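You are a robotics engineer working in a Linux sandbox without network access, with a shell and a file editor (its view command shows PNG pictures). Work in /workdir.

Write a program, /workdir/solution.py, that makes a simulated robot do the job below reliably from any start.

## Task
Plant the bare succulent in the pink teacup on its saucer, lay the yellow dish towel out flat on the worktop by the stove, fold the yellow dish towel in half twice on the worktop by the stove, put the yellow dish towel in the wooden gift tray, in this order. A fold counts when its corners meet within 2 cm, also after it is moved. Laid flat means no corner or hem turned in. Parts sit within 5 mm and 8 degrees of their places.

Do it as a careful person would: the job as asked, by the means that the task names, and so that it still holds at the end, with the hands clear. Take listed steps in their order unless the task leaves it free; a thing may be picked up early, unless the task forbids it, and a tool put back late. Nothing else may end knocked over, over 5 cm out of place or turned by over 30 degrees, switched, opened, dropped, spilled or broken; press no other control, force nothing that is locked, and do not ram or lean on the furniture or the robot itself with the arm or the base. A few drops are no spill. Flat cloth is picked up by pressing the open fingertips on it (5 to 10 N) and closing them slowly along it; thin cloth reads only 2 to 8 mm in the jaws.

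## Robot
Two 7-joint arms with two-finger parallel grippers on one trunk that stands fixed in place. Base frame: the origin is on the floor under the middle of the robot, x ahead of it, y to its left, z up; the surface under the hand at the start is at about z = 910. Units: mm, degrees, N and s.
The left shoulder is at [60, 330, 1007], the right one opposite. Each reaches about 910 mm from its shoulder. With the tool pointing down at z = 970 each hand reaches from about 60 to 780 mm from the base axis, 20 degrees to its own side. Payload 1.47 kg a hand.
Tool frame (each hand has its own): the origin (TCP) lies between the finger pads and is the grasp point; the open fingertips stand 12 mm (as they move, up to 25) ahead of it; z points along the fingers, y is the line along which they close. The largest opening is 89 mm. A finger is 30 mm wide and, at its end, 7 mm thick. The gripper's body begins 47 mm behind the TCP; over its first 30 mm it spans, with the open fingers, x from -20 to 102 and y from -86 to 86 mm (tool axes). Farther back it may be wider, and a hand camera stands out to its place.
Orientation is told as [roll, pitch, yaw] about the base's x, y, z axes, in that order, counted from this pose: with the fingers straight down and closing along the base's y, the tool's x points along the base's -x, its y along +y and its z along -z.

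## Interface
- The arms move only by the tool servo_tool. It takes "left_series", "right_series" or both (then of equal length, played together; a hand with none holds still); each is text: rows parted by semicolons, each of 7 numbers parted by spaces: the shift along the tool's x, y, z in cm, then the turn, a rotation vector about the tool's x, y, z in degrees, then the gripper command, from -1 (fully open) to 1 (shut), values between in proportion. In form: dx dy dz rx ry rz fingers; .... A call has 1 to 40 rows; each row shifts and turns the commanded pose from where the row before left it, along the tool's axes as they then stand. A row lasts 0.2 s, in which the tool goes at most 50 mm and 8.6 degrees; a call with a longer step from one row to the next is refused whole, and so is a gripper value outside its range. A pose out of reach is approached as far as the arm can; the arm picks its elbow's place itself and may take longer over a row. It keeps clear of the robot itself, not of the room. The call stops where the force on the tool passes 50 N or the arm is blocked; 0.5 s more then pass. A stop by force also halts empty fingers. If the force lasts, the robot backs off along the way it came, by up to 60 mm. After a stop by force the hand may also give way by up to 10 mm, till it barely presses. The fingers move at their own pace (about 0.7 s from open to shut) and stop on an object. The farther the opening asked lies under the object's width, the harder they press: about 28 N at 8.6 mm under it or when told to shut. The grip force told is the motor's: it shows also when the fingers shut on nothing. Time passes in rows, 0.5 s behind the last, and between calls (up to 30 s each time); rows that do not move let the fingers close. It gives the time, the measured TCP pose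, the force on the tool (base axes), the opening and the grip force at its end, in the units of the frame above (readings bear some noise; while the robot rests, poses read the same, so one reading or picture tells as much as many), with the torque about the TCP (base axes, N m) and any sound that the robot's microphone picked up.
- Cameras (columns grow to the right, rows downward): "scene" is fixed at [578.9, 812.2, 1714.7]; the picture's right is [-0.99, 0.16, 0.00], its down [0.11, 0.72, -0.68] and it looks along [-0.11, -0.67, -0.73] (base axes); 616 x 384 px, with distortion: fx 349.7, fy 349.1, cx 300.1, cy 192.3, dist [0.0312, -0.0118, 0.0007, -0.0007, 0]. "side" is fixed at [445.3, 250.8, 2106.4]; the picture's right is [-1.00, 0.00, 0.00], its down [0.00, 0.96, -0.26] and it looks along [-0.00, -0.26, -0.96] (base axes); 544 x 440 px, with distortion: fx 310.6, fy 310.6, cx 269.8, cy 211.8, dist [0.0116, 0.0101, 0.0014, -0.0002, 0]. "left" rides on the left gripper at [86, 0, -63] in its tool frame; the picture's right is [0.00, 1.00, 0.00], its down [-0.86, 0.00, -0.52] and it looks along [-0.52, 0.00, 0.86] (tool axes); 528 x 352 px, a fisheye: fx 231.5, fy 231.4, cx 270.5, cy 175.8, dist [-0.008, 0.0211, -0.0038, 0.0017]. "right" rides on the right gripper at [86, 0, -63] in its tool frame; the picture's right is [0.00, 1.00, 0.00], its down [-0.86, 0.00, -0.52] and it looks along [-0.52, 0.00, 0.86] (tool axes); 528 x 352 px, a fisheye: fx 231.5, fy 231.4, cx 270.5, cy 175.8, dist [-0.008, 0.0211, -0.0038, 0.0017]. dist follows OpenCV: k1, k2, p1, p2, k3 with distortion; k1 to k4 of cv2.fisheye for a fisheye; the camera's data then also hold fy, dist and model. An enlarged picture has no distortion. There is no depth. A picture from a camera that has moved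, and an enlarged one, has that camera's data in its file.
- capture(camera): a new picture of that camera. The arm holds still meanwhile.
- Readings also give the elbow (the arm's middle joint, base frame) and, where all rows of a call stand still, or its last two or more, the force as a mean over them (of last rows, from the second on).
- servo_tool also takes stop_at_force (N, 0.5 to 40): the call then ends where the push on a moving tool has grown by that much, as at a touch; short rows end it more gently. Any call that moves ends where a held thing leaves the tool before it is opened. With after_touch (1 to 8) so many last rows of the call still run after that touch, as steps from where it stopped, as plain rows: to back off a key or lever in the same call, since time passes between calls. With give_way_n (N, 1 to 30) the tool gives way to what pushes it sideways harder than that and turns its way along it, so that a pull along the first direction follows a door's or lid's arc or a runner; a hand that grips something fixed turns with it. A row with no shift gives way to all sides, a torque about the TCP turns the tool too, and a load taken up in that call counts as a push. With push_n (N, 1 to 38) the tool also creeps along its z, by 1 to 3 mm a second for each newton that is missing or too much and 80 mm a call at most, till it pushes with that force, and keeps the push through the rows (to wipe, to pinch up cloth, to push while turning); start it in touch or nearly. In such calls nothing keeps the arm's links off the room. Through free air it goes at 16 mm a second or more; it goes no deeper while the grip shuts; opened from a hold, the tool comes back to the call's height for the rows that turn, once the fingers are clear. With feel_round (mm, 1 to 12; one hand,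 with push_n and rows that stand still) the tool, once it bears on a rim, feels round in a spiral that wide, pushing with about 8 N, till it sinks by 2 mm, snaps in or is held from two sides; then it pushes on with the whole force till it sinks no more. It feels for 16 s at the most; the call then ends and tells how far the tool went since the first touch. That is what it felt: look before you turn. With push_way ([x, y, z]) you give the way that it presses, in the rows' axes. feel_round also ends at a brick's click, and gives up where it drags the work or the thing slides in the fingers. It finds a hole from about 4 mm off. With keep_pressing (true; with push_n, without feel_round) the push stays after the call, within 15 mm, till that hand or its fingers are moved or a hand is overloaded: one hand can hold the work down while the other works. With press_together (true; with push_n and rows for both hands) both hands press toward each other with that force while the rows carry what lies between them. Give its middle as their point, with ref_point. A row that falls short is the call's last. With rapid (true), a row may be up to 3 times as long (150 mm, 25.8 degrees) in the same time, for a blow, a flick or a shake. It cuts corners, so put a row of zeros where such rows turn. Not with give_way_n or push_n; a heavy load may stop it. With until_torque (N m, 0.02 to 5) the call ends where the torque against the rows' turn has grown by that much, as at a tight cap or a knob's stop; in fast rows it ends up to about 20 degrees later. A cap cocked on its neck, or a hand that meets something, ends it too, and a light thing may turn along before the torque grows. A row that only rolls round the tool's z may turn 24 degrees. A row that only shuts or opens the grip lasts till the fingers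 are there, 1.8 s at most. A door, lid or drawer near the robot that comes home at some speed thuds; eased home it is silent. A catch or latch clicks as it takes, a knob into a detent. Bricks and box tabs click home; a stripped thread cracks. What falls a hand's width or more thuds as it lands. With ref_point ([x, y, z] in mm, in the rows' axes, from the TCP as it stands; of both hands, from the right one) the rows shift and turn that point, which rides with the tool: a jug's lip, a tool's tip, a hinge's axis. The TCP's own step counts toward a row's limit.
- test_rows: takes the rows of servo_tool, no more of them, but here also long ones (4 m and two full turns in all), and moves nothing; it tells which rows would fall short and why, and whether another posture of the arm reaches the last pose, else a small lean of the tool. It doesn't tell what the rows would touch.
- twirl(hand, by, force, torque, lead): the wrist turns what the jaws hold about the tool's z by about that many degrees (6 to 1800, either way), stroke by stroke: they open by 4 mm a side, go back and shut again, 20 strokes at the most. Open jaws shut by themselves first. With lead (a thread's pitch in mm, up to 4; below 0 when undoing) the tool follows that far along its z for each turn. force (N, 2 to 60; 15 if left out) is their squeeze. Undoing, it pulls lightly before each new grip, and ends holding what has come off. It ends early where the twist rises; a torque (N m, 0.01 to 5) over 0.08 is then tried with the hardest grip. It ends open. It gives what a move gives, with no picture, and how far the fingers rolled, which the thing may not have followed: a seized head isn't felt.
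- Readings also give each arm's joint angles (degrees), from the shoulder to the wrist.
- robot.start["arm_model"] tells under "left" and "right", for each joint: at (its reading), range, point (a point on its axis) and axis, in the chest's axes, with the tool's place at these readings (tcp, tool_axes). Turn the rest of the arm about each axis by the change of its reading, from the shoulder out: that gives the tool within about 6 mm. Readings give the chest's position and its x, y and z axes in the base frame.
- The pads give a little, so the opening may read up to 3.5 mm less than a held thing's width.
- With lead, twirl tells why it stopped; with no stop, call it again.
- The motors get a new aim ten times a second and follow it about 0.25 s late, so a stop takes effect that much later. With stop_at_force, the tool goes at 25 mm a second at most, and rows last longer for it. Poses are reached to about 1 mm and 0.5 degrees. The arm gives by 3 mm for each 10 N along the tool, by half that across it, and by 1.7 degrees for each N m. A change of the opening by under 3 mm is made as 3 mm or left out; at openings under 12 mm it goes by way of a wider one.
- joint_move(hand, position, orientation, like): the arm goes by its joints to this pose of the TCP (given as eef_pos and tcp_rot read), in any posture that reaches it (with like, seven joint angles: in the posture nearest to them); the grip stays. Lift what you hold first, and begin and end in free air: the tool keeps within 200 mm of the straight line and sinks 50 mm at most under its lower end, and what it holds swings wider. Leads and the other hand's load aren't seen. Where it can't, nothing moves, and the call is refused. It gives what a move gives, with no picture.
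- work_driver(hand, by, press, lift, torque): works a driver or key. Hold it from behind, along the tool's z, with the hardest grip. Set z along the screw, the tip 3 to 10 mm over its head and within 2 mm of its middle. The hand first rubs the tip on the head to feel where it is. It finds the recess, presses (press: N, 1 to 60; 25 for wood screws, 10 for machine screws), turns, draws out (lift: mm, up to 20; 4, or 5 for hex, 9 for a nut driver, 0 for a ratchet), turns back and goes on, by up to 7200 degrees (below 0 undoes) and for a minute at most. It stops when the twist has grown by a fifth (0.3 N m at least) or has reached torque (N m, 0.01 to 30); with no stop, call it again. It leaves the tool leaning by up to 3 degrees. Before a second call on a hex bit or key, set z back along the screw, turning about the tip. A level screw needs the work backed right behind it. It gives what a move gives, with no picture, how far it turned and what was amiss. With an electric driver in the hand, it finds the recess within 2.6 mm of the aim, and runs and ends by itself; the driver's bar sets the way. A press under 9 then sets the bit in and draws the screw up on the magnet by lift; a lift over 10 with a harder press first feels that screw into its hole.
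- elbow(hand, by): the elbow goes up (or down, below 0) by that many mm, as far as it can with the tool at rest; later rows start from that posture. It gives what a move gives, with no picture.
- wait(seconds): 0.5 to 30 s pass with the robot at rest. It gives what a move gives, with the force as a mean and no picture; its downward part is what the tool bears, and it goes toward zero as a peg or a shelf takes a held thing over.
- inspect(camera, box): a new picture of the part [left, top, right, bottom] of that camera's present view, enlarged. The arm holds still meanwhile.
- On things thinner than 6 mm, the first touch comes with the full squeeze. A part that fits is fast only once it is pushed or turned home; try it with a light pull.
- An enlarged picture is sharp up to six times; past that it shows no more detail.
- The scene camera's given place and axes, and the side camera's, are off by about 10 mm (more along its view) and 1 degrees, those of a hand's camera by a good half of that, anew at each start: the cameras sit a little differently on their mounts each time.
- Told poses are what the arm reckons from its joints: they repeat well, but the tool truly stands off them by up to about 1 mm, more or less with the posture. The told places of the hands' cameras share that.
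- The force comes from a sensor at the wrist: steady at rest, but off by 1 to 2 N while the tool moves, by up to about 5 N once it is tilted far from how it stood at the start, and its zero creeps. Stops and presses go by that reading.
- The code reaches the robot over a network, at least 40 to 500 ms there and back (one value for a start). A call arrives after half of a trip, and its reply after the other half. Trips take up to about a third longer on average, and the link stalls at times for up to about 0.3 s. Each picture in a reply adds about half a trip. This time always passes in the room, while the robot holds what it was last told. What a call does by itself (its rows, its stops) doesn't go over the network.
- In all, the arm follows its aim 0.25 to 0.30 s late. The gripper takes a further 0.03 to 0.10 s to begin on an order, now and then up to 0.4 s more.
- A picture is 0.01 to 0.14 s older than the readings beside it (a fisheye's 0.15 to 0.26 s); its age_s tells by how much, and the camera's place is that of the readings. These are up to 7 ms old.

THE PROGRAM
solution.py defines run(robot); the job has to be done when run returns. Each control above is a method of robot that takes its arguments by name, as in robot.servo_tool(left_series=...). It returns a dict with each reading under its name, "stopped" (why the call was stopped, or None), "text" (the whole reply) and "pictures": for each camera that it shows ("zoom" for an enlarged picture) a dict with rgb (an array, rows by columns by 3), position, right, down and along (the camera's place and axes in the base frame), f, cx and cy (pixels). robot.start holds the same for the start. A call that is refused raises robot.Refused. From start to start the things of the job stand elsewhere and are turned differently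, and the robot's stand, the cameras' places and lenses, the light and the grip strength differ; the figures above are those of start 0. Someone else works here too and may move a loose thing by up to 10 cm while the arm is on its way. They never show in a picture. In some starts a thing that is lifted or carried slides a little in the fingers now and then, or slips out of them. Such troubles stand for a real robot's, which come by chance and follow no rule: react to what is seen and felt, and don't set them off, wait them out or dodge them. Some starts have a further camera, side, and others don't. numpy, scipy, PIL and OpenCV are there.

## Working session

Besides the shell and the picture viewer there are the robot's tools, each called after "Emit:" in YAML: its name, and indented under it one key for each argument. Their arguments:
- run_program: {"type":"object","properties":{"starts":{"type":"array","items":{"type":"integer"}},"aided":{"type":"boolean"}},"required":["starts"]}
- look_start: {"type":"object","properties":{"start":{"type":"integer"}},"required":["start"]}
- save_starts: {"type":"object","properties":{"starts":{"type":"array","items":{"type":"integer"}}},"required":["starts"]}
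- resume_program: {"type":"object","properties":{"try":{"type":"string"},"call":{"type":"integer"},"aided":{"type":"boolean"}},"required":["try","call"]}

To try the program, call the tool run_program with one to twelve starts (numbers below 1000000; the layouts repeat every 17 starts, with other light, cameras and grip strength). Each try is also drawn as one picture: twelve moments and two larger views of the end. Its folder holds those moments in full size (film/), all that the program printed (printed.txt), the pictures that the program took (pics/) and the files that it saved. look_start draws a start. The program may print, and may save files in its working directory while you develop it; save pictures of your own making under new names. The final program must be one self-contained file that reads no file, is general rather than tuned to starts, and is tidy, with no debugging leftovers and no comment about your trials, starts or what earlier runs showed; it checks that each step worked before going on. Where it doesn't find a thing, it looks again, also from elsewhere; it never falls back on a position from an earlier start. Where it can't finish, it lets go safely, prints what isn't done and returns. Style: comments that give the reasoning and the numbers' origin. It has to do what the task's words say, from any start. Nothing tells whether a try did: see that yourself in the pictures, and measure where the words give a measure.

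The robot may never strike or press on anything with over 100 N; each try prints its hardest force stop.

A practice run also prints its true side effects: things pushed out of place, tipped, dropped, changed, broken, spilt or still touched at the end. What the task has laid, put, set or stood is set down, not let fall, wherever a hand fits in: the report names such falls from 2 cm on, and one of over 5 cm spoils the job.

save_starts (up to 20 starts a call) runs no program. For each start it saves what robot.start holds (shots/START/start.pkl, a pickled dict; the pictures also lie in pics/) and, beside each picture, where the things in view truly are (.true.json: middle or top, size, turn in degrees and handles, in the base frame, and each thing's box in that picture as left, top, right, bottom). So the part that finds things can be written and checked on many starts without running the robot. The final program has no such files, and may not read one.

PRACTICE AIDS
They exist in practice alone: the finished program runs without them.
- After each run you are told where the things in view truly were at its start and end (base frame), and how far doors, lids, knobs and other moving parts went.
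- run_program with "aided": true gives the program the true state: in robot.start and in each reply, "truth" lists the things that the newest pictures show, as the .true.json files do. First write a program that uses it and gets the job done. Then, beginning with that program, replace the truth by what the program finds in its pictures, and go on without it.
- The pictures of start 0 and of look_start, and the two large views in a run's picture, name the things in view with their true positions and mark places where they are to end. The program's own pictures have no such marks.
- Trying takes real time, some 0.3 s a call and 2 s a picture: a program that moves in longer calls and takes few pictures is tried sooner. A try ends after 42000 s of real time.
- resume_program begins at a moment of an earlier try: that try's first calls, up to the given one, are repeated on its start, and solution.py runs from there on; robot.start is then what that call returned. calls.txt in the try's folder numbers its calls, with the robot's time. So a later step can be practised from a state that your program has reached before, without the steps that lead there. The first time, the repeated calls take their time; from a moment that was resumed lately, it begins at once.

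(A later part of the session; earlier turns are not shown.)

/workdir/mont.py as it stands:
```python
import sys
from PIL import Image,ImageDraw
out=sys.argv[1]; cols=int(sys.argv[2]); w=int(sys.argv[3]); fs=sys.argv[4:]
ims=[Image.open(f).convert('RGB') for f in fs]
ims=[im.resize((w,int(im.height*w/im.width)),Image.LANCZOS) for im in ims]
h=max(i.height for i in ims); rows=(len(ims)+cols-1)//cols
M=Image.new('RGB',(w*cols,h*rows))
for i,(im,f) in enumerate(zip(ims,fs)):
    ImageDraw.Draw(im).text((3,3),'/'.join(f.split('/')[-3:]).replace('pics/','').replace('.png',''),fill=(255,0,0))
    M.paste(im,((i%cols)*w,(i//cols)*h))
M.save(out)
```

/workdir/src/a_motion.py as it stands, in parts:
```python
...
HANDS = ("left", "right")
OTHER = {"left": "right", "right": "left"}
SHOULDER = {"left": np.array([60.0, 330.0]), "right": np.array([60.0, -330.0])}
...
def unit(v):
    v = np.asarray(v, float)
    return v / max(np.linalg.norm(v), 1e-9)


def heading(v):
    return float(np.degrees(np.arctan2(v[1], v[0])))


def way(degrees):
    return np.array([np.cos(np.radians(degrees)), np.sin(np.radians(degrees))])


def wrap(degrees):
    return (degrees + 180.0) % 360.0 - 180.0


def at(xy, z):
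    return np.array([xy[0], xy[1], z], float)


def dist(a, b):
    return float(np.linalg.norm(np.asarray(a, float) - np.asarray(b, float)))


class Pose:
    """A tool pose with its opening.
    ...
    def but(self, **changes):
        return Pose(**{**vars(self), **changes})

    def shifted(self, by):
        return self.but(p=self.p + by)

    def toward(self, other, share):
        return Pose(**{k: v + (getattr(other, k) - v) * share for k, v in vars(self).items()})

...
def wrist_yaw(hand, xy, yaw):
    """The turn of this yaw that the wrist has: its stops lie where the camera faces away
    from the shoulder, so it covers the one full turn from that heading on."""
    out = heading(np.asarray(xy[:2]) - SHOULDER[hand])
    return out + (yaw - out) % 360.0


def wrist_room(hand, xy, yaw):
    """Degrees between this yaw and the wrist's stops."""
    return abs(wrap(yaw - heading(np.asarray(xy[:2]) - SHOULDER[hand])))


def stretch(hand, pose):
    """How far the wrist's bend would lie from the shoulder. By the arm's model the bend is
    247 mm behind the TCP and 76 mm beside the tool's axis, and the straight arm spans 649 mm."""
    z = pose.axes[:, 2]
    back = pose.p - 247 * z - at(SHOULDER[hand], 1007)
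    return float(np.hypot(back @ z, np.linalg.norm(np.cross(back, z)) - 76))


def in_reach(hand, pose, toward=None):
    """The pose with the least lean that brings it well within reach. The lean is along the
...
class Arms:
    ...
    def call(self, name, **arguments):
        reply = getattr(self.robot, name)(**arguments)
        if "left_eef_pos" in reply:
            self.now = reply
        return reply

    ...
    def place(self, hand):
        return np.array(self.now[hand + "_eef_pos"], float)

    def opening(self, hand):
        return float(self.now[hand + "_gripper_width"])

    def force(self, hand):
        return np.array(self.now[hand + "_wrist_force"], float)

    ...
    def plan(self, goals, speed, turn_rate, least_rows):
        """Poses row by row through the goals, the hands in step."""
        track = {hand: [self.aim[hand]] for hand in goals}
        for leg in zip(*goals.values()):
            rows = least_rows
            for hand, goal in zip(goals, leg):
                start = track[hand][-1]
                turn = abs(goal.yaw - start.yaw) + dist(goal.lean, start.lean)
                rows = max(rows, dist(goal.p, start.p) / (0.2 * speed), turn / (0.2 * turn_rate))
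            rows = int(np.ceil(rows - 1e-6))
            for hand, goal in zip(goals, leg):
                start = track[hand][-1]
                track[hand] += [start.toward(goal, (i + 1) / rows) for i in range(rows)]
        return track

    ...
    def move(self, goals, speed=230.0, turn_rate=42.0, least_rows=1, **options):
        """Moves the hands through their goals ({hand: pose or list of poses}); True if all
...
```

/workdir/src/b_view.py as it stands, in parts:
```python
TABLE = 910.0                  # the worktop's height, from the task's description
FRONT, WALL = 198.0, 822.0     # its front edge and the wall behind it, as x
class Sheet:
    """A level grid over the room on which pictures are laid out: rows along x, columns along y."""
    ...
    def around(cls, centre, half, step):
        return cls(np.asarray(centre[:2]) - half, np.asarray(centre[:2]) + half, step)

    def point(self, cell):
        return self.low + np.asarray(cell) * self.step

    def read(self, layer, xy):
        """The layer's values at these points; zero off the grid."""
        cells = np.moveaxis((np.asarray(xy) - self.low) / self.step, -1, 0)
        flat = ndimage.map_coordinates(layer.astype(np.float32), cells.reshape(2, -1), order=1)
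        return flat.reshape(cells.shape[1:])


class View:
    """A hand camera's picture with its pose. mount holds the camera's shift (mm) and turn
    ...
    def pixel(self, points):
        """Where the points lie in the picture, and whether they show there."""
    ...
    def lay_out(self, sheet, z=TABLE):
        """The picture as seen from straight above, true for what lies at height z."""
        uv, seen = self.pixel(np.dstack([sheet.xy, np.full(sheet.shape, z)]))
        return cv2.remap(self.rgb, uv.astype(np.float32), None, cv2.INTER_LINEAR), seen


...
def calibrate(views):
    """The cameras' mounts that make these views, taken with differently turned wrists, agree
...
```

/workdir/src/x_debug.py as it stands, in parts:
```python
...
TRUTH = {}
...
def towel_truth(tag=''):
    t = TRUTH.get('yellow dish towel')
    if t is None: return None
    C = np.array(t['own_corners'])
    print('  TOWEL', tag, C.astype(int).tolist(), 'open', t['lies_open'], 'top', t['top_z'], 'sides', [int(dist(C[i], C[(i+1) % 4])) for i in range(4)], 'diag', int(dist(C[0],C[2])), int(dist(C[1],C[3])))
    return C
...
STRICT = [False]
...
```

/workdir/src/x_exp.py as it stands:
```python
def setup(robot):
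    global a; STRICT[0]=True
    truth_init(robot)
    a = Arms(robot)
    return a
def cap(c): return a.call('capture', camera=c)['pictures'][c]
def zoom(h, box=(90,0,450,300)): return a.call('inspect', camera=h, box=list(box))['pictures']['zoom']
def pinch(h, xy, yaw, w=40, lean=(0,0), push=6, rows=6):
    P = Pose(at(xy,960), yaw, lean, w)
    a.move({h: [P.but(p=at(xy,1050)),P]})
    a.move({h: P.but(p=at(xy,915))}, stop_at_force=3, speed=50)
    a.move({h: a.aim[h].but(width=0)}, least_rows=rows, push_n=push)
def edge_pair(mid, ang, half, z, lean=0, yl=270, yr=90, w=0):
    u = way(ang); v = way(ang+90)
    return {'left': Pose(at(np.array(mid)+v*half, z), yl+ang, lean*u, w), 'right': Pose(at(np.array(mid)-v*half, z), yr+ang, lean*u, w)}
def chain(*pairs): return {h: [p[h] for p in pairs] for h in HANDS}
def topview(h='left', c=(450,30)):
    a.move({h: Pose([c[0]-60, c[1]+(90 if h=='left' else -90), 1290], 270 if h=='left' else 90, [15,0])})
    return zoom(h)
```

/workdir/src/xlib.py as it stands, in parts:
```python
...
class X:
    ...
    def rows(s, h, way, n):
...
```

```bash
cd /workdir && sed -i '/if DEBUG/d' src/b_view.py && cat > src/c_eyes.py <<'E'


CAMERA = np.array([86.0, 0.0, -63.0])    # a hand's camera in its tool frame
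SIGHT = np.array([-0.26, 0.0, 0.966])    # the middle of its free view, clear of the fingertips
SIDE = {"left": 1.0, "right": -1.0}      # the sign of y on each hand's own side
INWARD = {"left": 270.0, "right": 90.0}  # the yaw at which the cameras face each other
CRUISE = 1090.0                          # a TCP height that clears all but the far clutter


def vantage(hand, target, yaw, height):
    """A pose whose camera looks at the target from this far above it: straight down if the
    arm reaches, else from as little toward the shoulder as it takes."""
    for pull in range(0, 600, 10):
        eye = target + at(pull * unit(SHOULDER[hand] - target[:2]), height)
        pose = Pose(eye, yaw)
        for _ in range(8):
            pose.lean += np.degrees(unit(target - eye) - pose.axes @ SIGHT)[:2]
        pose.p = eye - pose.axes @ CAMERA
        if stretch(hand, pose) < 620:
            break
    return pose.but(yaw=wrist_yaw(hand, pose.p, yaw))


class Eyes:
    """The hands' cameras, with their mounts and colour casts as measured on the worktop."""

    def __init__(self, arms):
        self.arms = arms
        self.mount = {hand: np.zeros(6) for hand in HANDS}
        self.cast = {}

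    def snap(self, hand):
        picture = self.arms.call("capture", camera=hand)["pictures"][hand]
        return View(hand, picture, self.mount[hand])

    def close_up(self, hand, target, radius):
        """An enlarged picture of what lies within this radius of the target."""
        wide = self.snap(hand)
        uv, _ = wide.pixel(target)
        half = max(30, wide.focal[0] * np.arctan2(radius, dist(target, wide.eye)))
        size = np.array(wide.rgb.shape[1::-1])
        uv = np.clip(uv, 30, size - 30)
        box = np.r_[np.maximum(uv - half, 0), np.minimum(uv + half, size)]
        reply = self.arms.call("inspect", camera=hand, box=[int(v) for v in box])
        return View(hand, reply["pictures"]["zoom"], self.mount[hand])

    def survey(self):
        """Three views from each hand, a quarter turn apart, which settle the mounts and show
        the whole worktop."""
        views = []
        for x, y, z, turn, lean in ((400, 330, 1270, 0, (0, 0)), (500, 250, 1240, 90, (12, 0)),
                                    (420, 270, 1230, 180, (0, 0))):
            self.arms.move({hand: Pose((x, SIDE[hand] * y, z), INWARD[hand] - SIDE[hand] * turn, lean)
                            for hand in HANDS})
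            self.arms.call("wait", seconds=0.5)
            views += [self.snap(hand) for hand in HANDS]
        self.mount = calibrate(views)
        views = [View(view.hand, view.picture, self.mount[view.hand]) for view in views]
        sheet = Sheet((FRONT + 10, -500), (WALL - 10, 500), 4.0)
        for hand in HANDS:
            laid = [view.lay_out(sheet) for view in views if view.hand == hand]
            tone = np.log(np.vstack([rgb[seen] for rgb, seen in laid]) + 4.0)
            bare = tone[:, 1] < np.median(tone[:, 1])  # the darker half is worktop
            self.cast[hand] = np.median(tone[bare] - tone[bare, 1:2], axis=0)
        return views

    def tones(self, view, sheet, z=TABLE):
        """Layers of log brightness, red over green, and green over blue, with where they were
        seen. The colours count from the worktop's, which takes out light and camera."""
        rgb, seen = view.lay_out(sheet, z)
        tone = np.log(cv2.GaussianBlur(rgb.astype(np.float32), (0, 0), 0.8) + 4) - self.cast[view.hand]
        red, green, blue = np.moveaxis(tone.astype(np.float32), -1, 0)
        return green, red - green, green - blue, seen
E
cat > src/d_cloth.py <<'E'


def gap_to(mask, step):
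    """Each cell's distance from the mask, mm."""
    return cv2.distanceTransform((~mask).astype(np.uint8), cv2.DIST_L2, cv2.DIST_MASK_PRECISE) * step


def closed(mask, radius, step):
    return gap_to(gap_to(mask, step) > radius, step) > radius - step


def largest(mask):
    labels, count = ndimage.label(mask)
    return labels == 1 + np.argmax(np.bincount(labels.ravel(), minlength=2)[1:]) if count else mask


def outline(mask, sheet):
    """The mask's outer edge, anticlockwise from above, a point every 2 mm."""
    contours, _ = cv2.findContours(mask.astype(np.uint8), cv2.RETR_EXTERNAL, cv2.CHAIN_APPROX_NONE)
    ring = sheet.point(max(contours, key=len)[:, 0, ::-1])
    ring = ndimage.gaussian_filter1d(ring, 1.0, axis=0, mode="wrap")
    if cv2.contourArea(ring.astype(np.float32), True) < 0:
        ring = ring[::-1]
    ring = np.vstack([ring, ring[:1]])
    run = np.r_[0, np.cumsum(np.linalg.norm(np.diff(ring, axis=0), axis=1))]
    return np.array([np.interp(np.arange(0, run[-1], 2.0), run, v) for v in ring.T]).T


class Tip:
    """A pointed place of the towel's outline. Its two hems leave it along the headings
    hems[0] and hems[1]; the cloth lies anticlockwise from the first."""

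    def __init__(self, xy, hems):
        self.xy, self.hems = np.array(xy, float), tuple(hems)
        self.angle = (hems[1] - hems[0]) % 360
        self.inward = hems[0] + self.angle / 2


class Cloth:
    """The towel's outline in one view, taken to lie at the worktop's height."""

    def __init__(self, eyes, view, sheet):
        self.sheet = sheet
        light, red, yellow, self.seen = eyes.tones(view, sheet, TABLE + 2)
        # The checks measure 0.6 to 1 in green over blue with hardly any red; wood has 0.25 and
        # half as much red. The pale bands between the checks are 14 mm wide and no darker.
        checks = self.seen & (yellow - 2 * red > 0.3) & (yellow > 0.42) & (red > -0.15)
        checks = ndimage.binary_opening(checks, iterations=max(1, round(1.5 / sheet.step)))
        blur = lambda layer: cv2.GaussianBlur(layer.astype(np.float32), (0, 0), 12 / sheet.step)
        level = blur(light * checks) / np.maximum(blur(checks), 1e-6)
        body = (gap_to(checks, sheet.step) <= 2.5) | closed(checks, 25, sheet.step)
        body &= (light > level - 0.45) | closed(checks, 9, sheet.step) & (light > level - 1.5)
        self.mask = ndimage.binary_fill_holes(largest(body & self.seen))
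        self.area = self.mask.sum() * sheet.step ** 2
        self.yellow, self.light = yellow, light
        self.ring = outline(self.mask, sheet) if self.area > 400 else np.zeros((0, 2))

    def tips(self):
        """The outline's corners of under 130 degrees that lie well inside the view."""
        ring, found = self.ring, []
        if len(ring) < 60:
            return found
        ahead, behind = np.roll(ring, -14, 0) - ring, np.roll(ring, 14, 0) - ring
        angle = np.degrees(np.arctan2(*behind.T[::-1]) - np.arctan2(*ahead.T[::-1])) % 360
        clear = self.sheet.read(gap_to(~np.pad(self.seen[1:-1, 1:-1], 1), self.sheet.step), ring) > 5
        for i in np.flatnonzero((angle == ndimage.minimum_filter1d(angle, 21, mode="wrap"))
                                & (angle < 130) & clear):
            lines = []
            for sign in (1, -1):
                arm = ring[(i + sign * np.arange(3, 26)) % len(ring)]
                along = np.linalg.svd(arm - arm.mean(0))[2][0]
                lines.append((arm.mean(0), along * np.sign(along @ (arm[-1] - arm[0]))))
            (p, u), (q, v) = lines
            meet = p + u * np.linalg.lstsq(np.c_[u, -v], q - p, rcond=None)[0][0]
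            found.append(Tip(meet if dist(meet, ring[i]) < 8 else ring[i], (heading(u), heading(v))))
        return found

    def weave(self, xy, radius):
        """The heading of the pattern's bands round a place (to a quarter turn), and how well
        they agree, from 0 to 1."""
        near = np.linalg.norm(self.sheet.xy - xy, axis=-1) < radius
        near &= gap_to(~self.mask, self.sheet.step) > 4
        gx, gy = np.gradient(cv2.GaussianBlur(self.yellow, (0, 0), 1.5 / self.sheet.step))
        slope = (gx + 1j * gy)[near]
        total = np.sum(slope ** 4 / (np.abs(slope) ** 2 + 1e-12))
        return float(np.degrees(np.angle(total)) / 4), abs(total) / (np.sum(np.abs(slope) ** 2) + 1e-12)
E
cat > src/y_dev.py <<'E'

import os
from PIL import Image
KEEP=[]
_eyes_snap, _eyes_close = Eyes.snap, Eyes.close_up
SAVED=[0]
def save_cloth(c, view, tag, marks=()):
    rgb,_=view.lay_out(c.sheet, TABLE+2); im=np.ascontiguousarray(np.clip(rgb*1.25,0,255).astype(np.uint8))
    im[~c.seen]//=3
    f=lambda p: tuple(int(round(v)) for v in ((np.array(p[:2])-c.sheet.low)/c.sheet.step)[::-1])
    for p in c.ring[::3]: cv2.circle(im,f(p),0,(255,0,0),-1)
    for t in c.tips():
        for h in t.hems: cv2.line(im,f(t.xy),f(t.xy+25*way(h)),(0,0,255),1)
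    if 'yellow dish towel' in TRUTH:
        for i,p in enumerate(TRUTH['yellow dish towel']['own_corners']):
            cv2.circle(im,f(p),4,(0,255,255),1); cv2.putText(im,str(i),f(np.array(p[:2])+[0,8]),0,.5,(0,255,255))
    for m in marks: cv2.circle(im,f(m),3,(255,0,255),-1)
    SAVED[0]+=1
    Image.fromarray(im).save(f'c{int(A[0].now["clock"]):04d}_{SAVED[0]:02d}_{tag}.png')
    KEEP.append((tag,view.hand,view.picture,c.sheet.low,c.sheet.shape,c.sheet.step,dict(TRUTH)))
    pickle.dump((KEEP,E[0].mount,E[0].cast),open('views.pkl','wb'))
A=[None]; E=[None]
E
cat > src/e12.py <<'E'
def travel(goals, **kw):
    g={}
    for h,P in goals.items():
        s=a.aim[h]; z=max(CRUISE,min(s.p[2],P.p[2]))
        g[h]=[s.but(p=at(s.p,max(s.p[2],z))),P.but(p=at(P.p,max(P.p[2],z))),P]
    return a.move(g,least_rows=0,**kw)
def parked(h): return Pose([270,SIDE[h]*400,1200],INWARD[h])
def look(h,xy,half,height,yaw=None,tag='',other=None,step=1.0):
    P=vantage(h,at(xy,TABLE),INWARD[h] if yaw is None else yaw,height)
    travel({h:P,**(other or {})})
    v=eyes.snap(h) if half>150 else eyes.close_up(h,at(xy,TABLE),half)
    c=Cloth(eyes,v,Sheet.around(xy,half,step)); save_cloth(c,v,tag); return c
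TIPZ=lambda w: np.interp(w,[0,12,20,30,40,50,60,76,89],[23.7,24.6,24.8,24.3,23.6,22.5,20.7,16.7,11.8])
INTO={}
def pinch(h,xy,yaw,w,inner=None):
    P=in_reach(h,Pose(at(xy,TABLE+TIPZ(w)+25),yaw,width=w))
    travel({h:P})
    a.move({h:P.shifted([0,0,-40])},stop_at_force=3,speed=50)
    S=a.aim[h]; sh=np.zeros(3) if inner is None else at(inner*(w-14)/2*0.6,0)
    a.move({h:S.but(width=14).shifted(sh)},least_rows=7,push_n=6)
    S=a.aim[h]
    a.move({h:[S.shifted([0,0,2.5]),S.shifted([0,0,2.5]).but(width=0)]})
    a.move({h:a.aim[h].shifted([0,0,30])})
    print('  PINCH',h,np.round(xy),round(yaw),'w',a.opening(h),'g',a.now[h+'_grip_force'])
    return a.opening(h)>0.8
def pinch_tip(h,tip,facing,hem=None):
    opts=[]
    for k in (0,1) if hem is None else (hem,):
        n=tip.hems[k]+(90 if k==0 else -90)
        xy=tip.xy+25*way(tip.hems[k])+15*way(n)
        yaw=wrist_yaw(h,xy,n)
        opts.append((abs(wrap(n-facing))+(1000 if wrist_room(h,xy,n)<15 else 0),xy,yaw,way(tip.hems[k])))
    _,xy,yaw,u=min(opts,key=lambda o:o[0])
    INTO[h]=wrap(tip.inward-yaw)
    return pinch(h,xy,yaw,70,u)
def let_go(h,w=60):
    a.move({h:a.aim[h].but(width=w)},least_rows=2)
def cone(h,cy):
    s=SIDE[h]; o=OTHER[h]
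    yaw=INWARD[h]-INTO[h]*0.5
    top=in_reach(h,Pose([370,cy-s*130,1470],yaw,width=0),heading(np.array([370,cy-s*130])-SHOULDER[h]))
    up=in_reach(h,a.aim[h].but(p=at(a.aim[h].p,1250)),heading(a.aim[h].p[:2]-SHOULDER[h]))
    a.move({h:[up,top],o:[parked(o)]*2})
    end=Pose([400,cy+s*270,1080],yaw,width=0)
    mid=top.toward(end,.5)
    a.move({h:[top.shifted([0,s*10,-40]),mid.shifted([0,0,-30]),end]})
    c=look(o,[360,cy-s*60],260,300,tag='cone')
    tip=min(c.tips(),key=lambda t:s*t.xy[1])
    c=look(o,tip.xy,90,200,tag='tip')
    tip=min(c.tips(),key=lambda t:dist(t.xy,tip.xy)); print('  tip',tip.xy,np.round(tip.hems),round(tip.angle),c.weave(tip.xy,70))
    return pinch_tip(o,tip,INWARD[o])
def pair(x,cy,half,z,turn,lean=0,ang=0):
    return {h:Pose(at(np.array([x,cy])+SIDE[h]*half*way(90+ang),z),INWARD[h]+ang+turn[h],lean*way(ang),0) for h in HANDS}
def run(robot):
    global eyes
    setup(robot); VERB[0]=False; A[0]=a; eyes=E[0]=Eyes(a)
    eyes.survey(); print(eyes.mount,eyes.cast)
    tr=TRUTH['tray']; u=way(tr['yaw']); ymin=tr['top'][1]-abs(u[1])*125-abs(u[0])*160
    cy=min(ymin-200,100); print('cy',cy)
    c=look('left',TRUTH['yellow dish towel']['centre'][:2],220,280,180,'heap',{'right':parked('right')})
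    mid=c.sheet.xy[c.mask].mean(0)
    tip=max(c.tips(),key=lambda t:dist(t.xy,mid)-t.angle*.3-.3*dist(t.xy,SHOULDER['left']))
    xy=tip.xy+30*way(tip.inward); yaw=wrist_yaw('left',xy,tip.inward)
    if wrist_room('left',xy,yaw)<20: yaw=wrist_yaw('left',xy,yaw+180)
    INTO['left']=0
    assert pinch('left',xy,yaw,80)
    assert cone('left',cy)
    a.move({'left':a.aim['left'].but(p=[400,cy+200,1000]),'right':a.aim['right'].shifted([0,0,60])}); let_go('left')
    travel({'left':parked('left')})
    assert cone('right',cy)
    turn={h:-INTO[h] for h in HANDS}
    a.move(chain({h:a.aim[h].but(p=at(a.aim[h].p,1120)) for h in HANDS},pair(470,cy,235,1250,turn)))
    a.move(pair(470,cy,290,1250,turn),stop_at_force=2)
    half=dist(a.place('left'),a.place('right'))/2; print('span',2*half); cap('scene'); towel_truth()
    a.move(chain(pair(500,cy,half,1160,turn),pair(280,cy,half,960,turn)))
    for h in HANDS:
        v=eyes.snap(h); c=Cloth(eyes,v,Sheet.around([400,cy],320,1.0)); save_cloth(c,v,'tri')
    towel_truth()
E
cat > mk.sh <<'E'
cat src/a_motion.py src/b_view.py src/c_eyes.py src/d_cloth.py src/x_debug.py src/x_exp.py src/y_dev.py "$@" > solution.py && python3 -c "import ast;ast.parse(open('solution.py').read())"
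E
python3 - <<'E'
import re
p='/workdir/src/a_motion.py'; s=open(p).read()
s=s.replace("rows = int(np.ceil(rows - 1e-6))","rows = int(np.ceil(rows - 0.005))")
open(p,'w').write(s)
E
sh mk.sh src/e12.py
```

```text
(no output)
```

Emit:
run_program:
  starts: [4,14,3,7]
  aided: true

```text
start 4: the program ran to its end; ended at 105 s after 52 calls; force stops 0; side effects: gift towel is still touched; picture: runs/018_start4/film.png
truly, at the start (base frame, mm): small pink saucer middle [536.0, -353.0, 919.0], turned -81.0 degrees; pink teacup middle [663.0, -267.0, 936.0], turned -63.0 degrees; bare succulent middle [684.0, -448.0, 945.0], turned -152.0 degrees; yellow dish towel middle [559.0, -6.0, 933.0], its own corners [[477.0, 102.0, 922.0], [572.0, 69.0, 923.0], [613.0, -117.0, 911.0], [497.0, 37.0, 946.0]], 19% lying open; worktop by the stove top [510.0, 0.0, 910.0], turned -90.0 degrees; tray top [535.0, 471.0, 917.0], turned -83.0 degrees
truly, at the end (base frame, mm): small pink saucer middle [536.0, -353.0, 919.0], turned -81.0 degrees; pink teacup middle [663.0, -267.0, 936.0], turned -63.0 degrees; bare succulent middle [684.0, -448.0, 945.0], turned -152.0 degrees; yellow dish towel middle [323.0, 85.0, 927.0], its own corners [[297.0, 348.0, 976.0], [491.0, 230.0, 924.0], [325.0, -113.0, 917.0], [366.0, -52.0, 911.0]], 50% lying open; worktop by the stove top [510.0, 0.0, 910.0], turned -90.0 degrees; tray top [535.0, 471.0, 917.0], turned -83.0 degrees; wooden gift tray middle [535.0, 471.0, 930.0], turned -83.0 degrees; green trellis dome middle [308.0, -550.0, 948.0], turned -90.0 degrees; cooker oven dial middle [180.0, 747.0, 833.0], turned to 0.0 degrees (shut 0.0, open 260.0)
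truly, parts that move: cooker oven dial turns from 0 (shut) to 260 (open) degrees: 0 at the start, 0 to 0 on the way, 0 at the end
{'left': array([-0.5,  1. ,  1.1, -0.7, -0.2,  0.4]), 'right': array([-3.8,  3.8,  3.3, -0.4,  0.4,  0.3])} {'left': array([ 0. ,  0. , -0.1]), 'right': array([ 0.2,  0. , -0.2])}
cy 100
  PINCH left [520.  81.] 305 w 5.5 g 5.8
  tip [433.9  64.5] [ 67. 176.] 108 (-7.822393894195557, np.float32(0.63350415))
  PINCH right [410.  81.] 86 w 4.8 g 5.3
  tip [377.5 187.9] [-93.  -9.] 84 (-13.941988945007324, np.float32(0.6389646))
  PINCH left [400. 169.] 261 w 2.8 g 4.2
span 461.60784222107833
  TOWEL  [[486, 348, 1268], [476, 215, 1005], [460, -109, 1183], [466, -52, 1115]] open 0.14 top 1268.0 sides [294, 370, 88, 428] diag 465 288
  TOWEL  [[297, 348, 976], [491, 230, 924], [325, -113, 917], [366, -52, 911]] open 0.5 top 976.0 sides [232, 381, 73, 411] diag 465 308

start 14: the program ran to its end; ended at 109 s after 52 calls; force stops 0; side effects: gift towel is still touched; picture: runs/018_start14/film.png
truly, at the start (base frame, mm): small pink saucer middle [530.0, -300.0, 919.0], turned -102.0 degrees; pink teacup middle [710.0, -205.0, 936.0], turned 29.0 degrees; bare succulent middle [694.0, -392.0, 945.0], turned -165.0 degrees; yellow dish towel middle [658.0, 31.0, 936.0], its own corners [[548.0, 137.0, 911.0], [660.0, 102.0, 911.0], [727.0, -74.0, 911.0], [605.0, 76.0, 954.0]], 19% lying open; worktop by the stove top [510.0, 0.0, 910.0], turned -90.0 degrees; tray top [566.0, 410.0, 917.0], turned -92.0 degrees; green trellis dome middle [308.0, -550.0, 948.0], turned -90.0 degrees; sweet pea seedling middle [257.0, -670.0, 951.0], turned -90.0 degrees; sweet pea seedling middle [257.0, -742.0, 951.0],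 turned -90.0 degrees; old red saucepan middle [402.0, -675.0, 962.0], turned -90.0 degrees; sweet pea seedling middle [257.0, -814.0, 951.0], turned -90.0 degrees
truly, at the end (base frame, mm): small pink saucer middle [530.0, -300.0, 919.0], turned -102.0 degrees; pink teacup middle [710.0, -205.0, 936.0], turned 29.0 degrees; bare succulent middle [694.0, -392.0, 945.0], turned -165.0 degrees; yellow dish towel middle [302.0, 95.0, 922.0], its own corners [[300.0, 337.0, 936.0], [425.0, 184.0, 912.0], [289.0, -178.0, 935.0], [479.0, 10.0, 911.0]], 54% lying open; worktop by the stove top [510.0, 0.0, 910.0], turned -90.0 degrees; tray top [566.0, 410.0, 917.0], turned -92.0 degrees; wooden gift tray middle [566.0, 410.0, 930.0], turned -92.0 degrees; green trellis dome middle [308.0, -550.0, 948.0], turned -90.0 degrees; cooker oven dial middle [180.0, 747.0, 833.0], turned to 0.0 degrees (shut 0.0, open 260.0)
truly, parts that move: cooker oven dial turns from 0 (shut) to 260 (open) degrees: 0 at the start, 0 to 0 on the way, 0 at the end
{'left': array([ 3. , -0.9,  0.9,  0.3,  0.1, -0. ]), 'right': array([-0.1,  9.4,  4.8, -0.2,  0.2, -0.1])} {'left': array([ 0.1,  0. , -0.1]), 'right': array([ 0.1,  0. , -0.2])}
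cy 79.49222715021284
  PINCH left [575. 110.] 164 w 9.9 g 25.8
  tip [328.8  82.3] [ 52. 139.] 87 (-39.49188995361328, np.float32(0.75781935))
  PINCH right [332. 111.] 142 w 2.3 g 28.2
  tip [313.6 259.3] [-95. -52.] 43 (43.09576416015625, np.float32(0.7671143))
  PINCH left [317. 230.] 218 w 4.4 g 4.0
span 499.3026036383147
  TOWEL  [[489, 337, 1226], [440, 188, 1032], [478, -179, 1225], [473, -4, 1012]] open 0.2 top 1250.0 sides [249, 416, 275, 402] diag 516 195
  TOWEL  [[300, 337, 936], [425, 184, 912], [290, -178, 935], [479, 10, 911]] open 0.54 top 960.0 sides [199, 387, 267, 373] diag 515 182

start 3: the program crashed; ended at 50 s after 26 calls; force stops 0; side effects: gift towel is still touched; picture: runs/018_start3/film.png
truly, at the start (base frame, mm): small pink saucer middle [609.0, -307.0, 919.0], turned -119.0 degrees; pink teacup middle [682.0, -174.0, 936.0], turned 177.0 degrees; bare succulent middle [657.0, -434.0, 945.0], turned 106.0 degrees; yellow dish towel middle [588.0, -21.0, 935.0], its own corners [[465.0, 30.0, 925.0], [568.0, 74.0, 912.0], [693.0, -127.0, 911.0], [529.0, 4.0, 932.0]], 20% lying open; worktop by the stove top [510.0, 0.0, 910.0], turned -90.0 degrees; tray top [496.0, 391.0, 917.0], turned -96.0 degrees; green trellis dome middle [308.0, -550.0, 948.0], turned -90.0 degrees; blue trellis hoop middle [526.0, -550.0, 918.0], turned -90.0 degrees; wooden gift tray middle [496.0, 391.0, 930.0], turned -96.0 degrees
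truly, at the end (base frame, mm): small pink saucer middle [609.0, -307.0, 919.0], turned -119.0 degrees; pink teacup middle [682.0, -174.0, 936.0], turned 177.0 degrees; bare succulent middle [657.0, -434.0, 945.0], turned 106.0 degrees; yellow dish towel middle [407.0, 229.0, 975.0], its own corners [[383.0, 367.0, 1053.0], [364.0, 287.0, 956.0], [432.0, 71.0, 911.0], [292.0, 145.0, 911.0]], 23% lying open; worktop by the stove top [510.0, 0.0, 910.0], turned -90.0 degrees; tray top [496.0, 391.0, 917.0], turned -96.0 degrees; wooden gift tray middle [496.0, 391.0, 930.0], turned -96.0 degrees
{'left': array([-2.2, -4. , -5.6, -0. ,  0.1, -0.6]), 'right': array([ 0.3,  1.9,  1.9, -0.5, -0.7,  0.5])} {'left': array([ 0.1,  0. , -0.1]), 'right': array([ 0.1,  0. , -0.2])}
cy 49.96020895614126
  PINCH left [516.  41.] 288 w 6.0 g 12.7
Traceback (most recent call last):
  File "solution.py", line 616, in run
    assert cone('left',cy)
           ~~~~^^^^^^^^^^^
  File "solution.py", line 599, in cone
    tip=min(c.tips(),key=lambda t:dist(t.xy,tip.xy)); print('  tip',tip.xy,np.round(tip.hems),round(tip.angle),c.weave(tip.xy,70))
ValueError: min() iterable argument is empty

start 7: the program crashed; ended at 54 s after 23 calls; force stops 0; side effects: gift towel is still touched; picture: runs/018_start7/film.png
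truly, at the start (base frame, mm): small pink saucer middle [514.0, -314.0, 919.0], turned -150.0 degrees; pink teacup middle [670.0, -246.0, 936.0], turned 99.0 degrees; bare succulent middle [644.0, -418.0, 945.0], turned 96.0 degrees; yellow dish towel middle [607.0, -28.0, 936.0], its own corners [[554.0, 73.0, 924.0], [644.0, 48.0, 928.0], [630.0, -159.0, 911.0], [563.0, 46.0, 941.0]], 18% lying open; worktop by the stove top [510.0, 0.0, 910.0], turned -90.0 degrees; tray top [516.0, 366.0, 917.0], turned -96.0 degrees; green trellis dome middle [308.0, -550.0, 948.0], turned -90.0 degrees; sweet pea seedling middle [257.0, -670.0, 951.0], turned -90.0 degrees; sweet pea seedling middle [257.0, -742.0, 951.0], turned -90.0 degrees; old red saucepan middle [402.0, -675.0, 962.0], turned -90.0 degrees; sweet pea seedling middle [257.0, -814.0, 951.0], turned -90.0 degrees
truly, at the end (base frame, mm): small pink saucer middle [514.0, -314.0, 919.0], turned -150.0 degrees; pink teacup middle [670.0, -246.0, 936.0], turned 99.0 degrees; bare succulent middle [644.0, -418.0, 945.0], turned 96.0 degrees; yellow dish towel middle [389.0, 239.0, 994.0], its own corners [[391.0, 331.0, 1091.0], [473.0, 292.0, 1005.0], [335.0, 94.0, 911.0], [398.0, 291.0, 1087.0]], 17% lying open; worktop by the stove top [510.0, 0.0, 910.0], turned -90.0 degrees; tray top [516.0, 366.0, 917.0], turned -96.0 degrees; wooden gift tray middle [516.0, 366.0, 930.0], turned -96.0 degrees
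{'left': array([-7.7, -0. , -0.5,  0.4,  0.4, -0.1]), 'right': array([ 1.1, -5.8,  5.8, -0.1,  0.5, -0.1])} {'left': array([ 0.1,  0. , -0.1]), 'right': array([ 0.1,  0. , -0.1])}
cy 24.96020895614126
  PINCH left [579.  63.] 303 w 6.5 g 4.8
Traceback (most recent call last):
  File "solution.py", line 616, in run
    assert cone('left',cy)
           ~~~~^^^^^^^^^^^
  File "solution.py", line 597, in cone
    tip=min(c.tips(),key=lambda t:s*t.xy[1])
ValueError: min() iterable argument is empty
```

```bash
cd /workdir && cat > mc.py <<'E'
import sys,glob
from PIL import Image,ImageDraw
# one row per run of the c*.png pictures
w=int(sys.argv[1]); pat=sys.argv[2]; rows=[]
for d in sys.argv[3:]:
    fs=sorted(f for p in pat.split(',') for f in glob.glob(d+'/c*'+p+'*.png'))
    rows.append([(Image.open(f).convert('RGB'),d.split('start')[-1]+' '+f.split('/')[-1][1:-4]) for f in fs])
n=max(map(len,rows)); cols=min(n,max(1,1800//w)); per=[(len(r)+cols-1)//cols for r in rows]
M=Image.new('RGB',(w*cols,w*sum(per))); y=0
for r,k in zip(rows,per):
    for i,(im,t) in enumerate(r):
        s=w/max(im.size); im=im.resize((int(im.width*s),int(im.height*s)),Image.LANCZOS); ImageDraw.Draw(im).text((2,2),t,fill=(0,255,0)); M.paste(im,(i%cols*w,(y+i//cols)*w))
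    y+=k
M.save('v/m.png')
E
python3 mc.py 255 '' runs/018_start{4,14,3,7}
```

```text
(no output)
```

View /workdir/v/m.png

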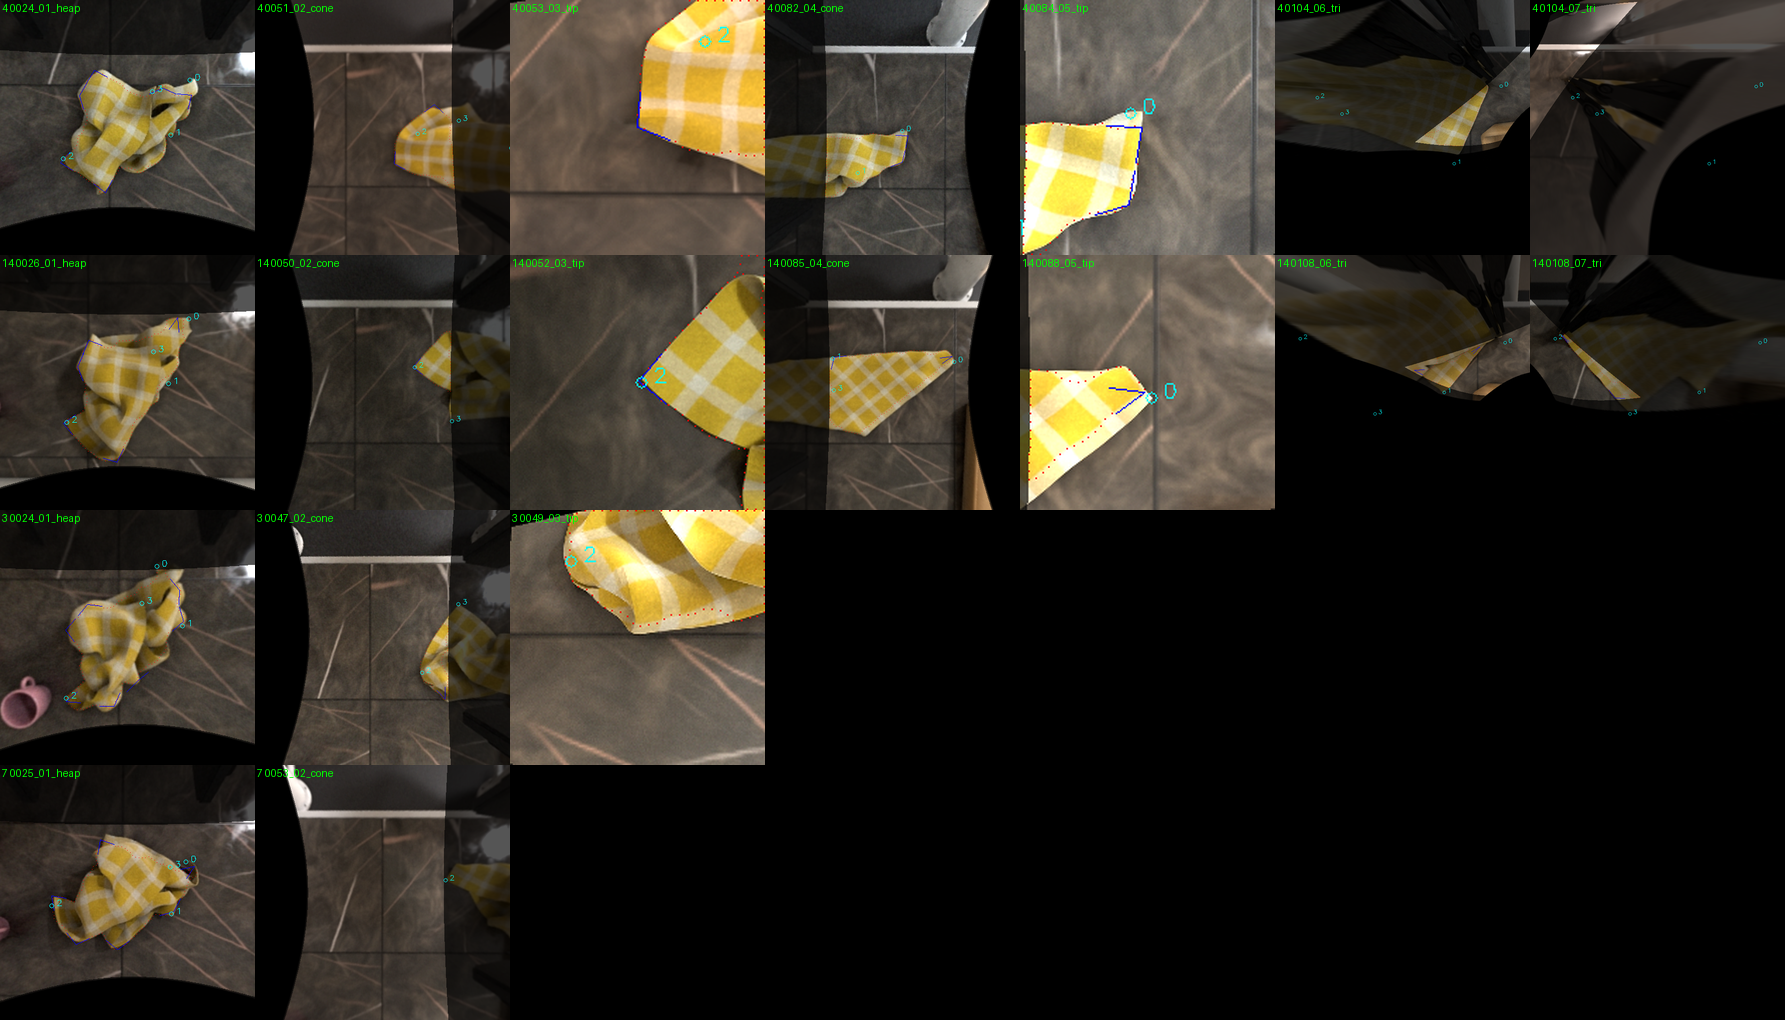

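```bash
cd /workdir && ls runs/018_start4/film runs/018_start7/film runs/018_start3/film | tr '\n' ' '; python3 mont.py v/m.png 4 420 runs/018_start7/film/{07,08,09,10}* runs/018_start3/film/{06,07,08,09}* runs/018_start4/film/{03,04,07,08}*; cat runs/018_start4/calls.txt | tr '\n' ';' | sed 's/ s servo_tool//g'
```

```text
runs/018_start3/film: 00_0s.png 01_7s.png 02_7s.png 03_13s.png 04_24s.png 05_31s.png 06_31s.png 07_36s.png 08_41s.png 09_48s.png 10_48s.png 11_50s.png  runs/018_start4/film: 00_0s.png 01_13s.png 02_24s.png 03_34s.png 04_40s.png 05_53s.png 06_60s.png 07_71s.png 08_79s.png 09_91s.png 10_97s.png 11_105s.png  runs/018_start7/film: 00_0s.png 01_7s.png 02_13s.png 03_18s.png 04_25s.png 05_31s.png 06_31s.png 07_36s.png 08_42s.png 09_48s.png 10_54s.png 11_54s.png 1 7.2;2 8.3 s wait;3 8.3 s capture;4 8.4 s capture;5 11.7;6 12.7 s wait;7 12.8 s capture;8 12.8 s capture;9 16.1;10 17.1 s wait;11 17.2 s capture;12 17.3 s capture;13 24.0;14 24.0 s capture;15 29.1;16 31.0;17 34.4;18 40.4;19 41.1;20 45.0;21 48.2;22 51.2;23 51.2 s capture;24 53.3;25 53.3 s capture;26 53.4 s inspect;27 55.9;28 57.8;29 59.8;30 65.6;31 66.4;32 67.6;33 69.4;34 71.4;35 75.1;36 79.1;37 82.1;38 82.1 s capture;39 84.0;40 84.0 s capture;41 84.1 s inspect;42 87.2;43 89.0;44 91.0;45 97.2;46 98.0;47 100.6;48 101.7;49 101.7 s capture;50 104.3;51 104.4 s capture;52 105.0 s capture;
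```

View /workdir/v/m.png

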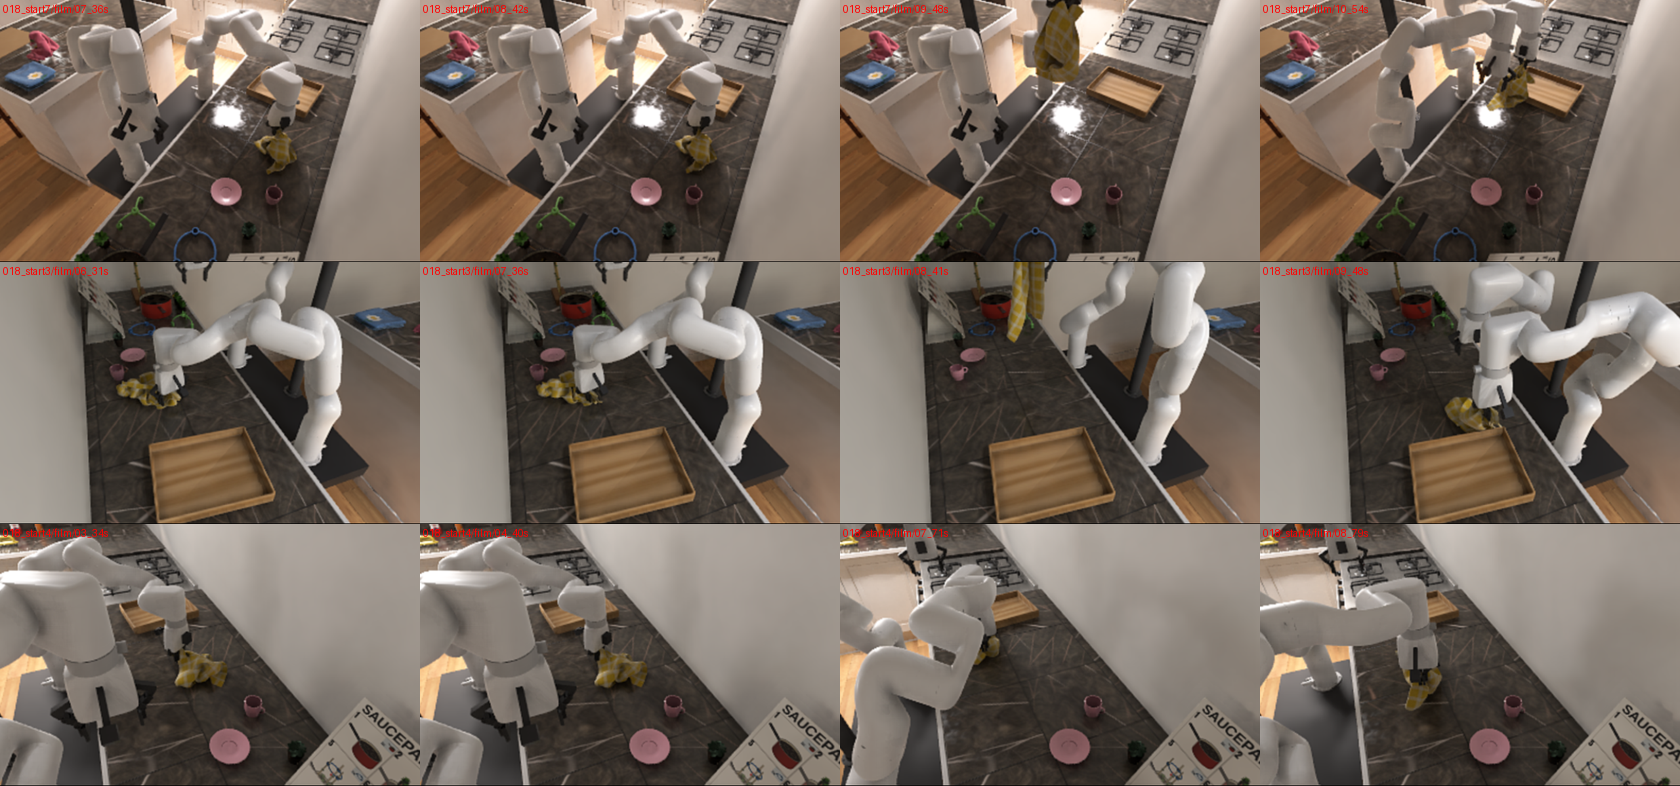

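```bash
cd /workdir && cat > src/e13.py <<'E'
def run(robot):
    setup(robot); VERB[0]=False; h='left'; STRICT[0]=False
    def do(tag,g,**kw):
        t=a.now['clock']; a.move({h:g},**kw); return f" {tag}[{a.now['clock']-t:.1f}s w{a.opening(h)} g{a.now[h+'_grip_force']:.0f} z{a.place(h)[2]:.1f} F{a.force(h)[2]:.0f}]"
    def down(w):
        a.move({h:Pose([330,130,960],270,width=w)},least_rows=3); a.move({h:Pose([330,130,915],270,width=w)},stop_at_force=3,speed=50)
    def fin(s):
        s+=do('lift',a.aim[h].shifted([0,0,20])); s+=do('still',a.aim[h],least_rows=5); print(s)
    a.move({h:Pose([330,130,1000],270)})
    for w0 in (70,30,14,8):
        s=f'air from {w0}'; s+=do('o',a.aim[h].but(width=w0),least_rows=3); s+=do('c',a.aim[h].but(width=0)); print(s)
    s='air slow'; s+=do('o',a.aim[h].but(width=70)); s+=do('c',a.aim[h].but(width=0),least_rows=7); print(s)
    for rows in (1,3,7):
        down(70); fin(f'push {rows}'+do('c',a.aim[h].but(width=0),least_rows=rows,push_n=6))
    for wm,up in ((14,2.5),(14,8),(24,2.5),(8,2.5)):
        down(70); s=f'two {wm} {up}'+do('c',a.aim[h].but(width=wm),least_rows=7,push_n=6)
        S=a.aim[h]; s+=do('shut',[S.shifted([0,0,up]),S.shifted([0,0,up]).but(width=0)]); fin(s)
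    TIPZ=lambda w: np.interp(w,[0,12,20,30,40,50,60,76,89],[23.7,24.6,24.8,24.3,23.6,22.5,20.7,16.7,11.8])
    for d in (1.5,3):
        down(70); S=a.aim[h]
        fin(f'pos {d}'+do('c',[S.shifted([0,0,TIPZ(w)-TIPZ(70)-d]).but(width=w) for w in (70,70,60,50,40,30,20,10,0)]))
    print(a.now['text'])
E
sh mk.sh src/e13.py
```

```text
(no output)
```

Emit:
run_program:
  starts: [4]

```text
start 4: the program ran to its end; ended at 107 s after 60 calls; force stops 0; side effects: none; picture: runs/019_start4/film.png
truly, at the start (base frame, mm): small pink saucer middle [536.0, -353.0, 919.0], turned -81.0 degrees; pink teacup middle [663.0, -267.0, 936.0], turned -63.0 degrees; bare succulent middle [684.0, -448.0, 945.0], turned -152.0 degrees; yellow dish towel middle [559.0, -6.0, 933.0], its own corners [[477.0, 102.0, 922.0], [572.0, 69.0, 923.0], [613.0, -117.0, 911.0], [497.0, 37.0, 946.0]], 19% lying open; worktop by the stove top [510.0, 0.0, 910.0], turned -90.0 degrees; tray top [535.0, 471.0, 917.0], turned -83.0 degrees
truly, at the end (base frame, mm): small pink saucer middle [536.0, -353.0, 919.0], turned -81.0 degrees; pink teacup middle [663.0, -267.0, 936.0], turned -63.0 degrees; bare succulent middle [684.0, -448.0, 945.0], turned -152.0 degrees; yellow dish towel middle [559.0, -6.0, 933.0], its own corners [[477.0, 102.0, 922.0], [572.0, 69.0, 923.0], [613.0, -117.0, 911.0], [497.0, 37.0, 946.0]], 19% lying open; worktop by the stove top [510.0, 0.0, 910.0], turned -90.0 degrees; tray top [535.0, 471.0, 917.0], turned -83.0 degrees; wooden gift tray middle [535.0, 471.0, 930.0], turned -83.0 degrees
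air from 70 o[1.5s w69.5 g0 z1001.0 F0] c[1.1s w0.0 g21 z1001.0 F0]
air from 30 o[1.4s w30.0 g0 z1001.0 F0] c[1.2s w0.0 g23 z1001.0 F0]
air from 14 o[1.5s w14.0 g0 z1001.0 F0] c[1.0s w0.0 g22 z1001.0 F0]
air from 8 o[1.4s w7.5 g0 z1001.0 F0] c[1.0s w0.0 g23 z1001.0 F0]
air slow o[1.4s w70.0 g0 z1001.0 F0] c[3.4s w0.0 g23 z1001.0 F0]
push 1 c[1.5s w0.0 g23 z934.4 F5] lift[0.8s w0.0 g22 z952.0 F0] still[1.6s w0.0 g23 z952.0 F0]
push 3 c[1.8s w23.2 g0 z935.3 F1] lift[1.3s w0.0 g21 z954.8 F0] still[1.7s w0.0 g20 z954.6 F0]
push 7 c[2.3s w28.5 g0 z935.0 F0] lift[0.8s w0.0 g22 z954.9 F0] still[1.6s w0.0 g22 z955.0 F0]
two 14 2.5 c[3.9s w14.5 g0 z935.3 F6] shut[1.5s w0.0 g23 z936.5 F0] lift[1.0s w0.0 g23 z955.9 F0] still[1.6s w0.0 g23 z955.4 F0]
two 14 8 c[2.1s w38.5 g0 z934.2 F-0] shut[1.1s w0.0 g23 z942.3 F0] lift[0.9s w0.0 g23 z963.2 F0] still[1.6s w0.0 g22 z962.8 F0]
two 24 2.5 c[4.1s w24.5 g0 z935.1 F5] shut[1.2s w0.0 g22 z935.0 F0] lift[0.8s w0.0 g23 z955.4 F0] still[1.6s w0.0 g23 z954.9 F0]
two 8 2.5 c[4.0s w8.5 g0 z934.9 F5] shut[1.2s w0.0 g23 z934.7 F0] lift[0.8s w0.0 g23 z955.5 F0] still[1.6s w0.0 g23 z955.1 F0]
pos 1.5 c[3.5s w0.0 g23 z934.3 F5] lift[0.8s w0.0 g23 z953.0 F0] still[1.6s w0.0 g23 z952.7 F0]
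pos 3 c[3.6s w0.0 g20 z934.4 F9] lift[0.9s w0.0 g21 z950.4 F0] still[1.5s w0.0 g20 z950.6 F0]
clock: 107.3
left_eef_pos: [330.3, 129.7, 950.6]
left_tcp_rot: [0.1, 0.1, -90.2]
left_wrist_force: [0.1, -0.4, 0.0]
left_mean force: [-0.04, -0.38, 0.06]
left_ft_torque: [0.07, 0.01, -0.01]
left_gripper_width: 0.0
left_grip_force: 20.5
left_joint angles: [2.5, -29.5, 30.7, 143.5, 16.2, 63.4, 112.2]
left_elbow: [-46.1, 308.0, 1283.9]
right_eef_pos: [334.1, -202.1, 1264.0]
right_tcp_rot: [0.1, -0.1, 0.2]
right_wrist_force: [-0.5, 0.0, -0.1]
right_mean force: [-0.47, 0.1, -0.16]
right_ft_torque: [0.0, -0.07, -0.01]
right_gripper_width: 88.8
right_grip_force: 0.1
right_joint angles: [77.2, -26.8, -30.2, 86.0, -14.8, 116.6, -137.3]
right_elbow: [65.0, -425.0, 1288.8]
left joints allow a turn about the tool's z of: [360.0, -100.0]
chest position: [-0.1, 0.1, 1006.9]
chest axes: [[1.0, 0.0, 0.0], [0.0, 1.0, 0.0], [0.0, 0.0, 1.0]]
```

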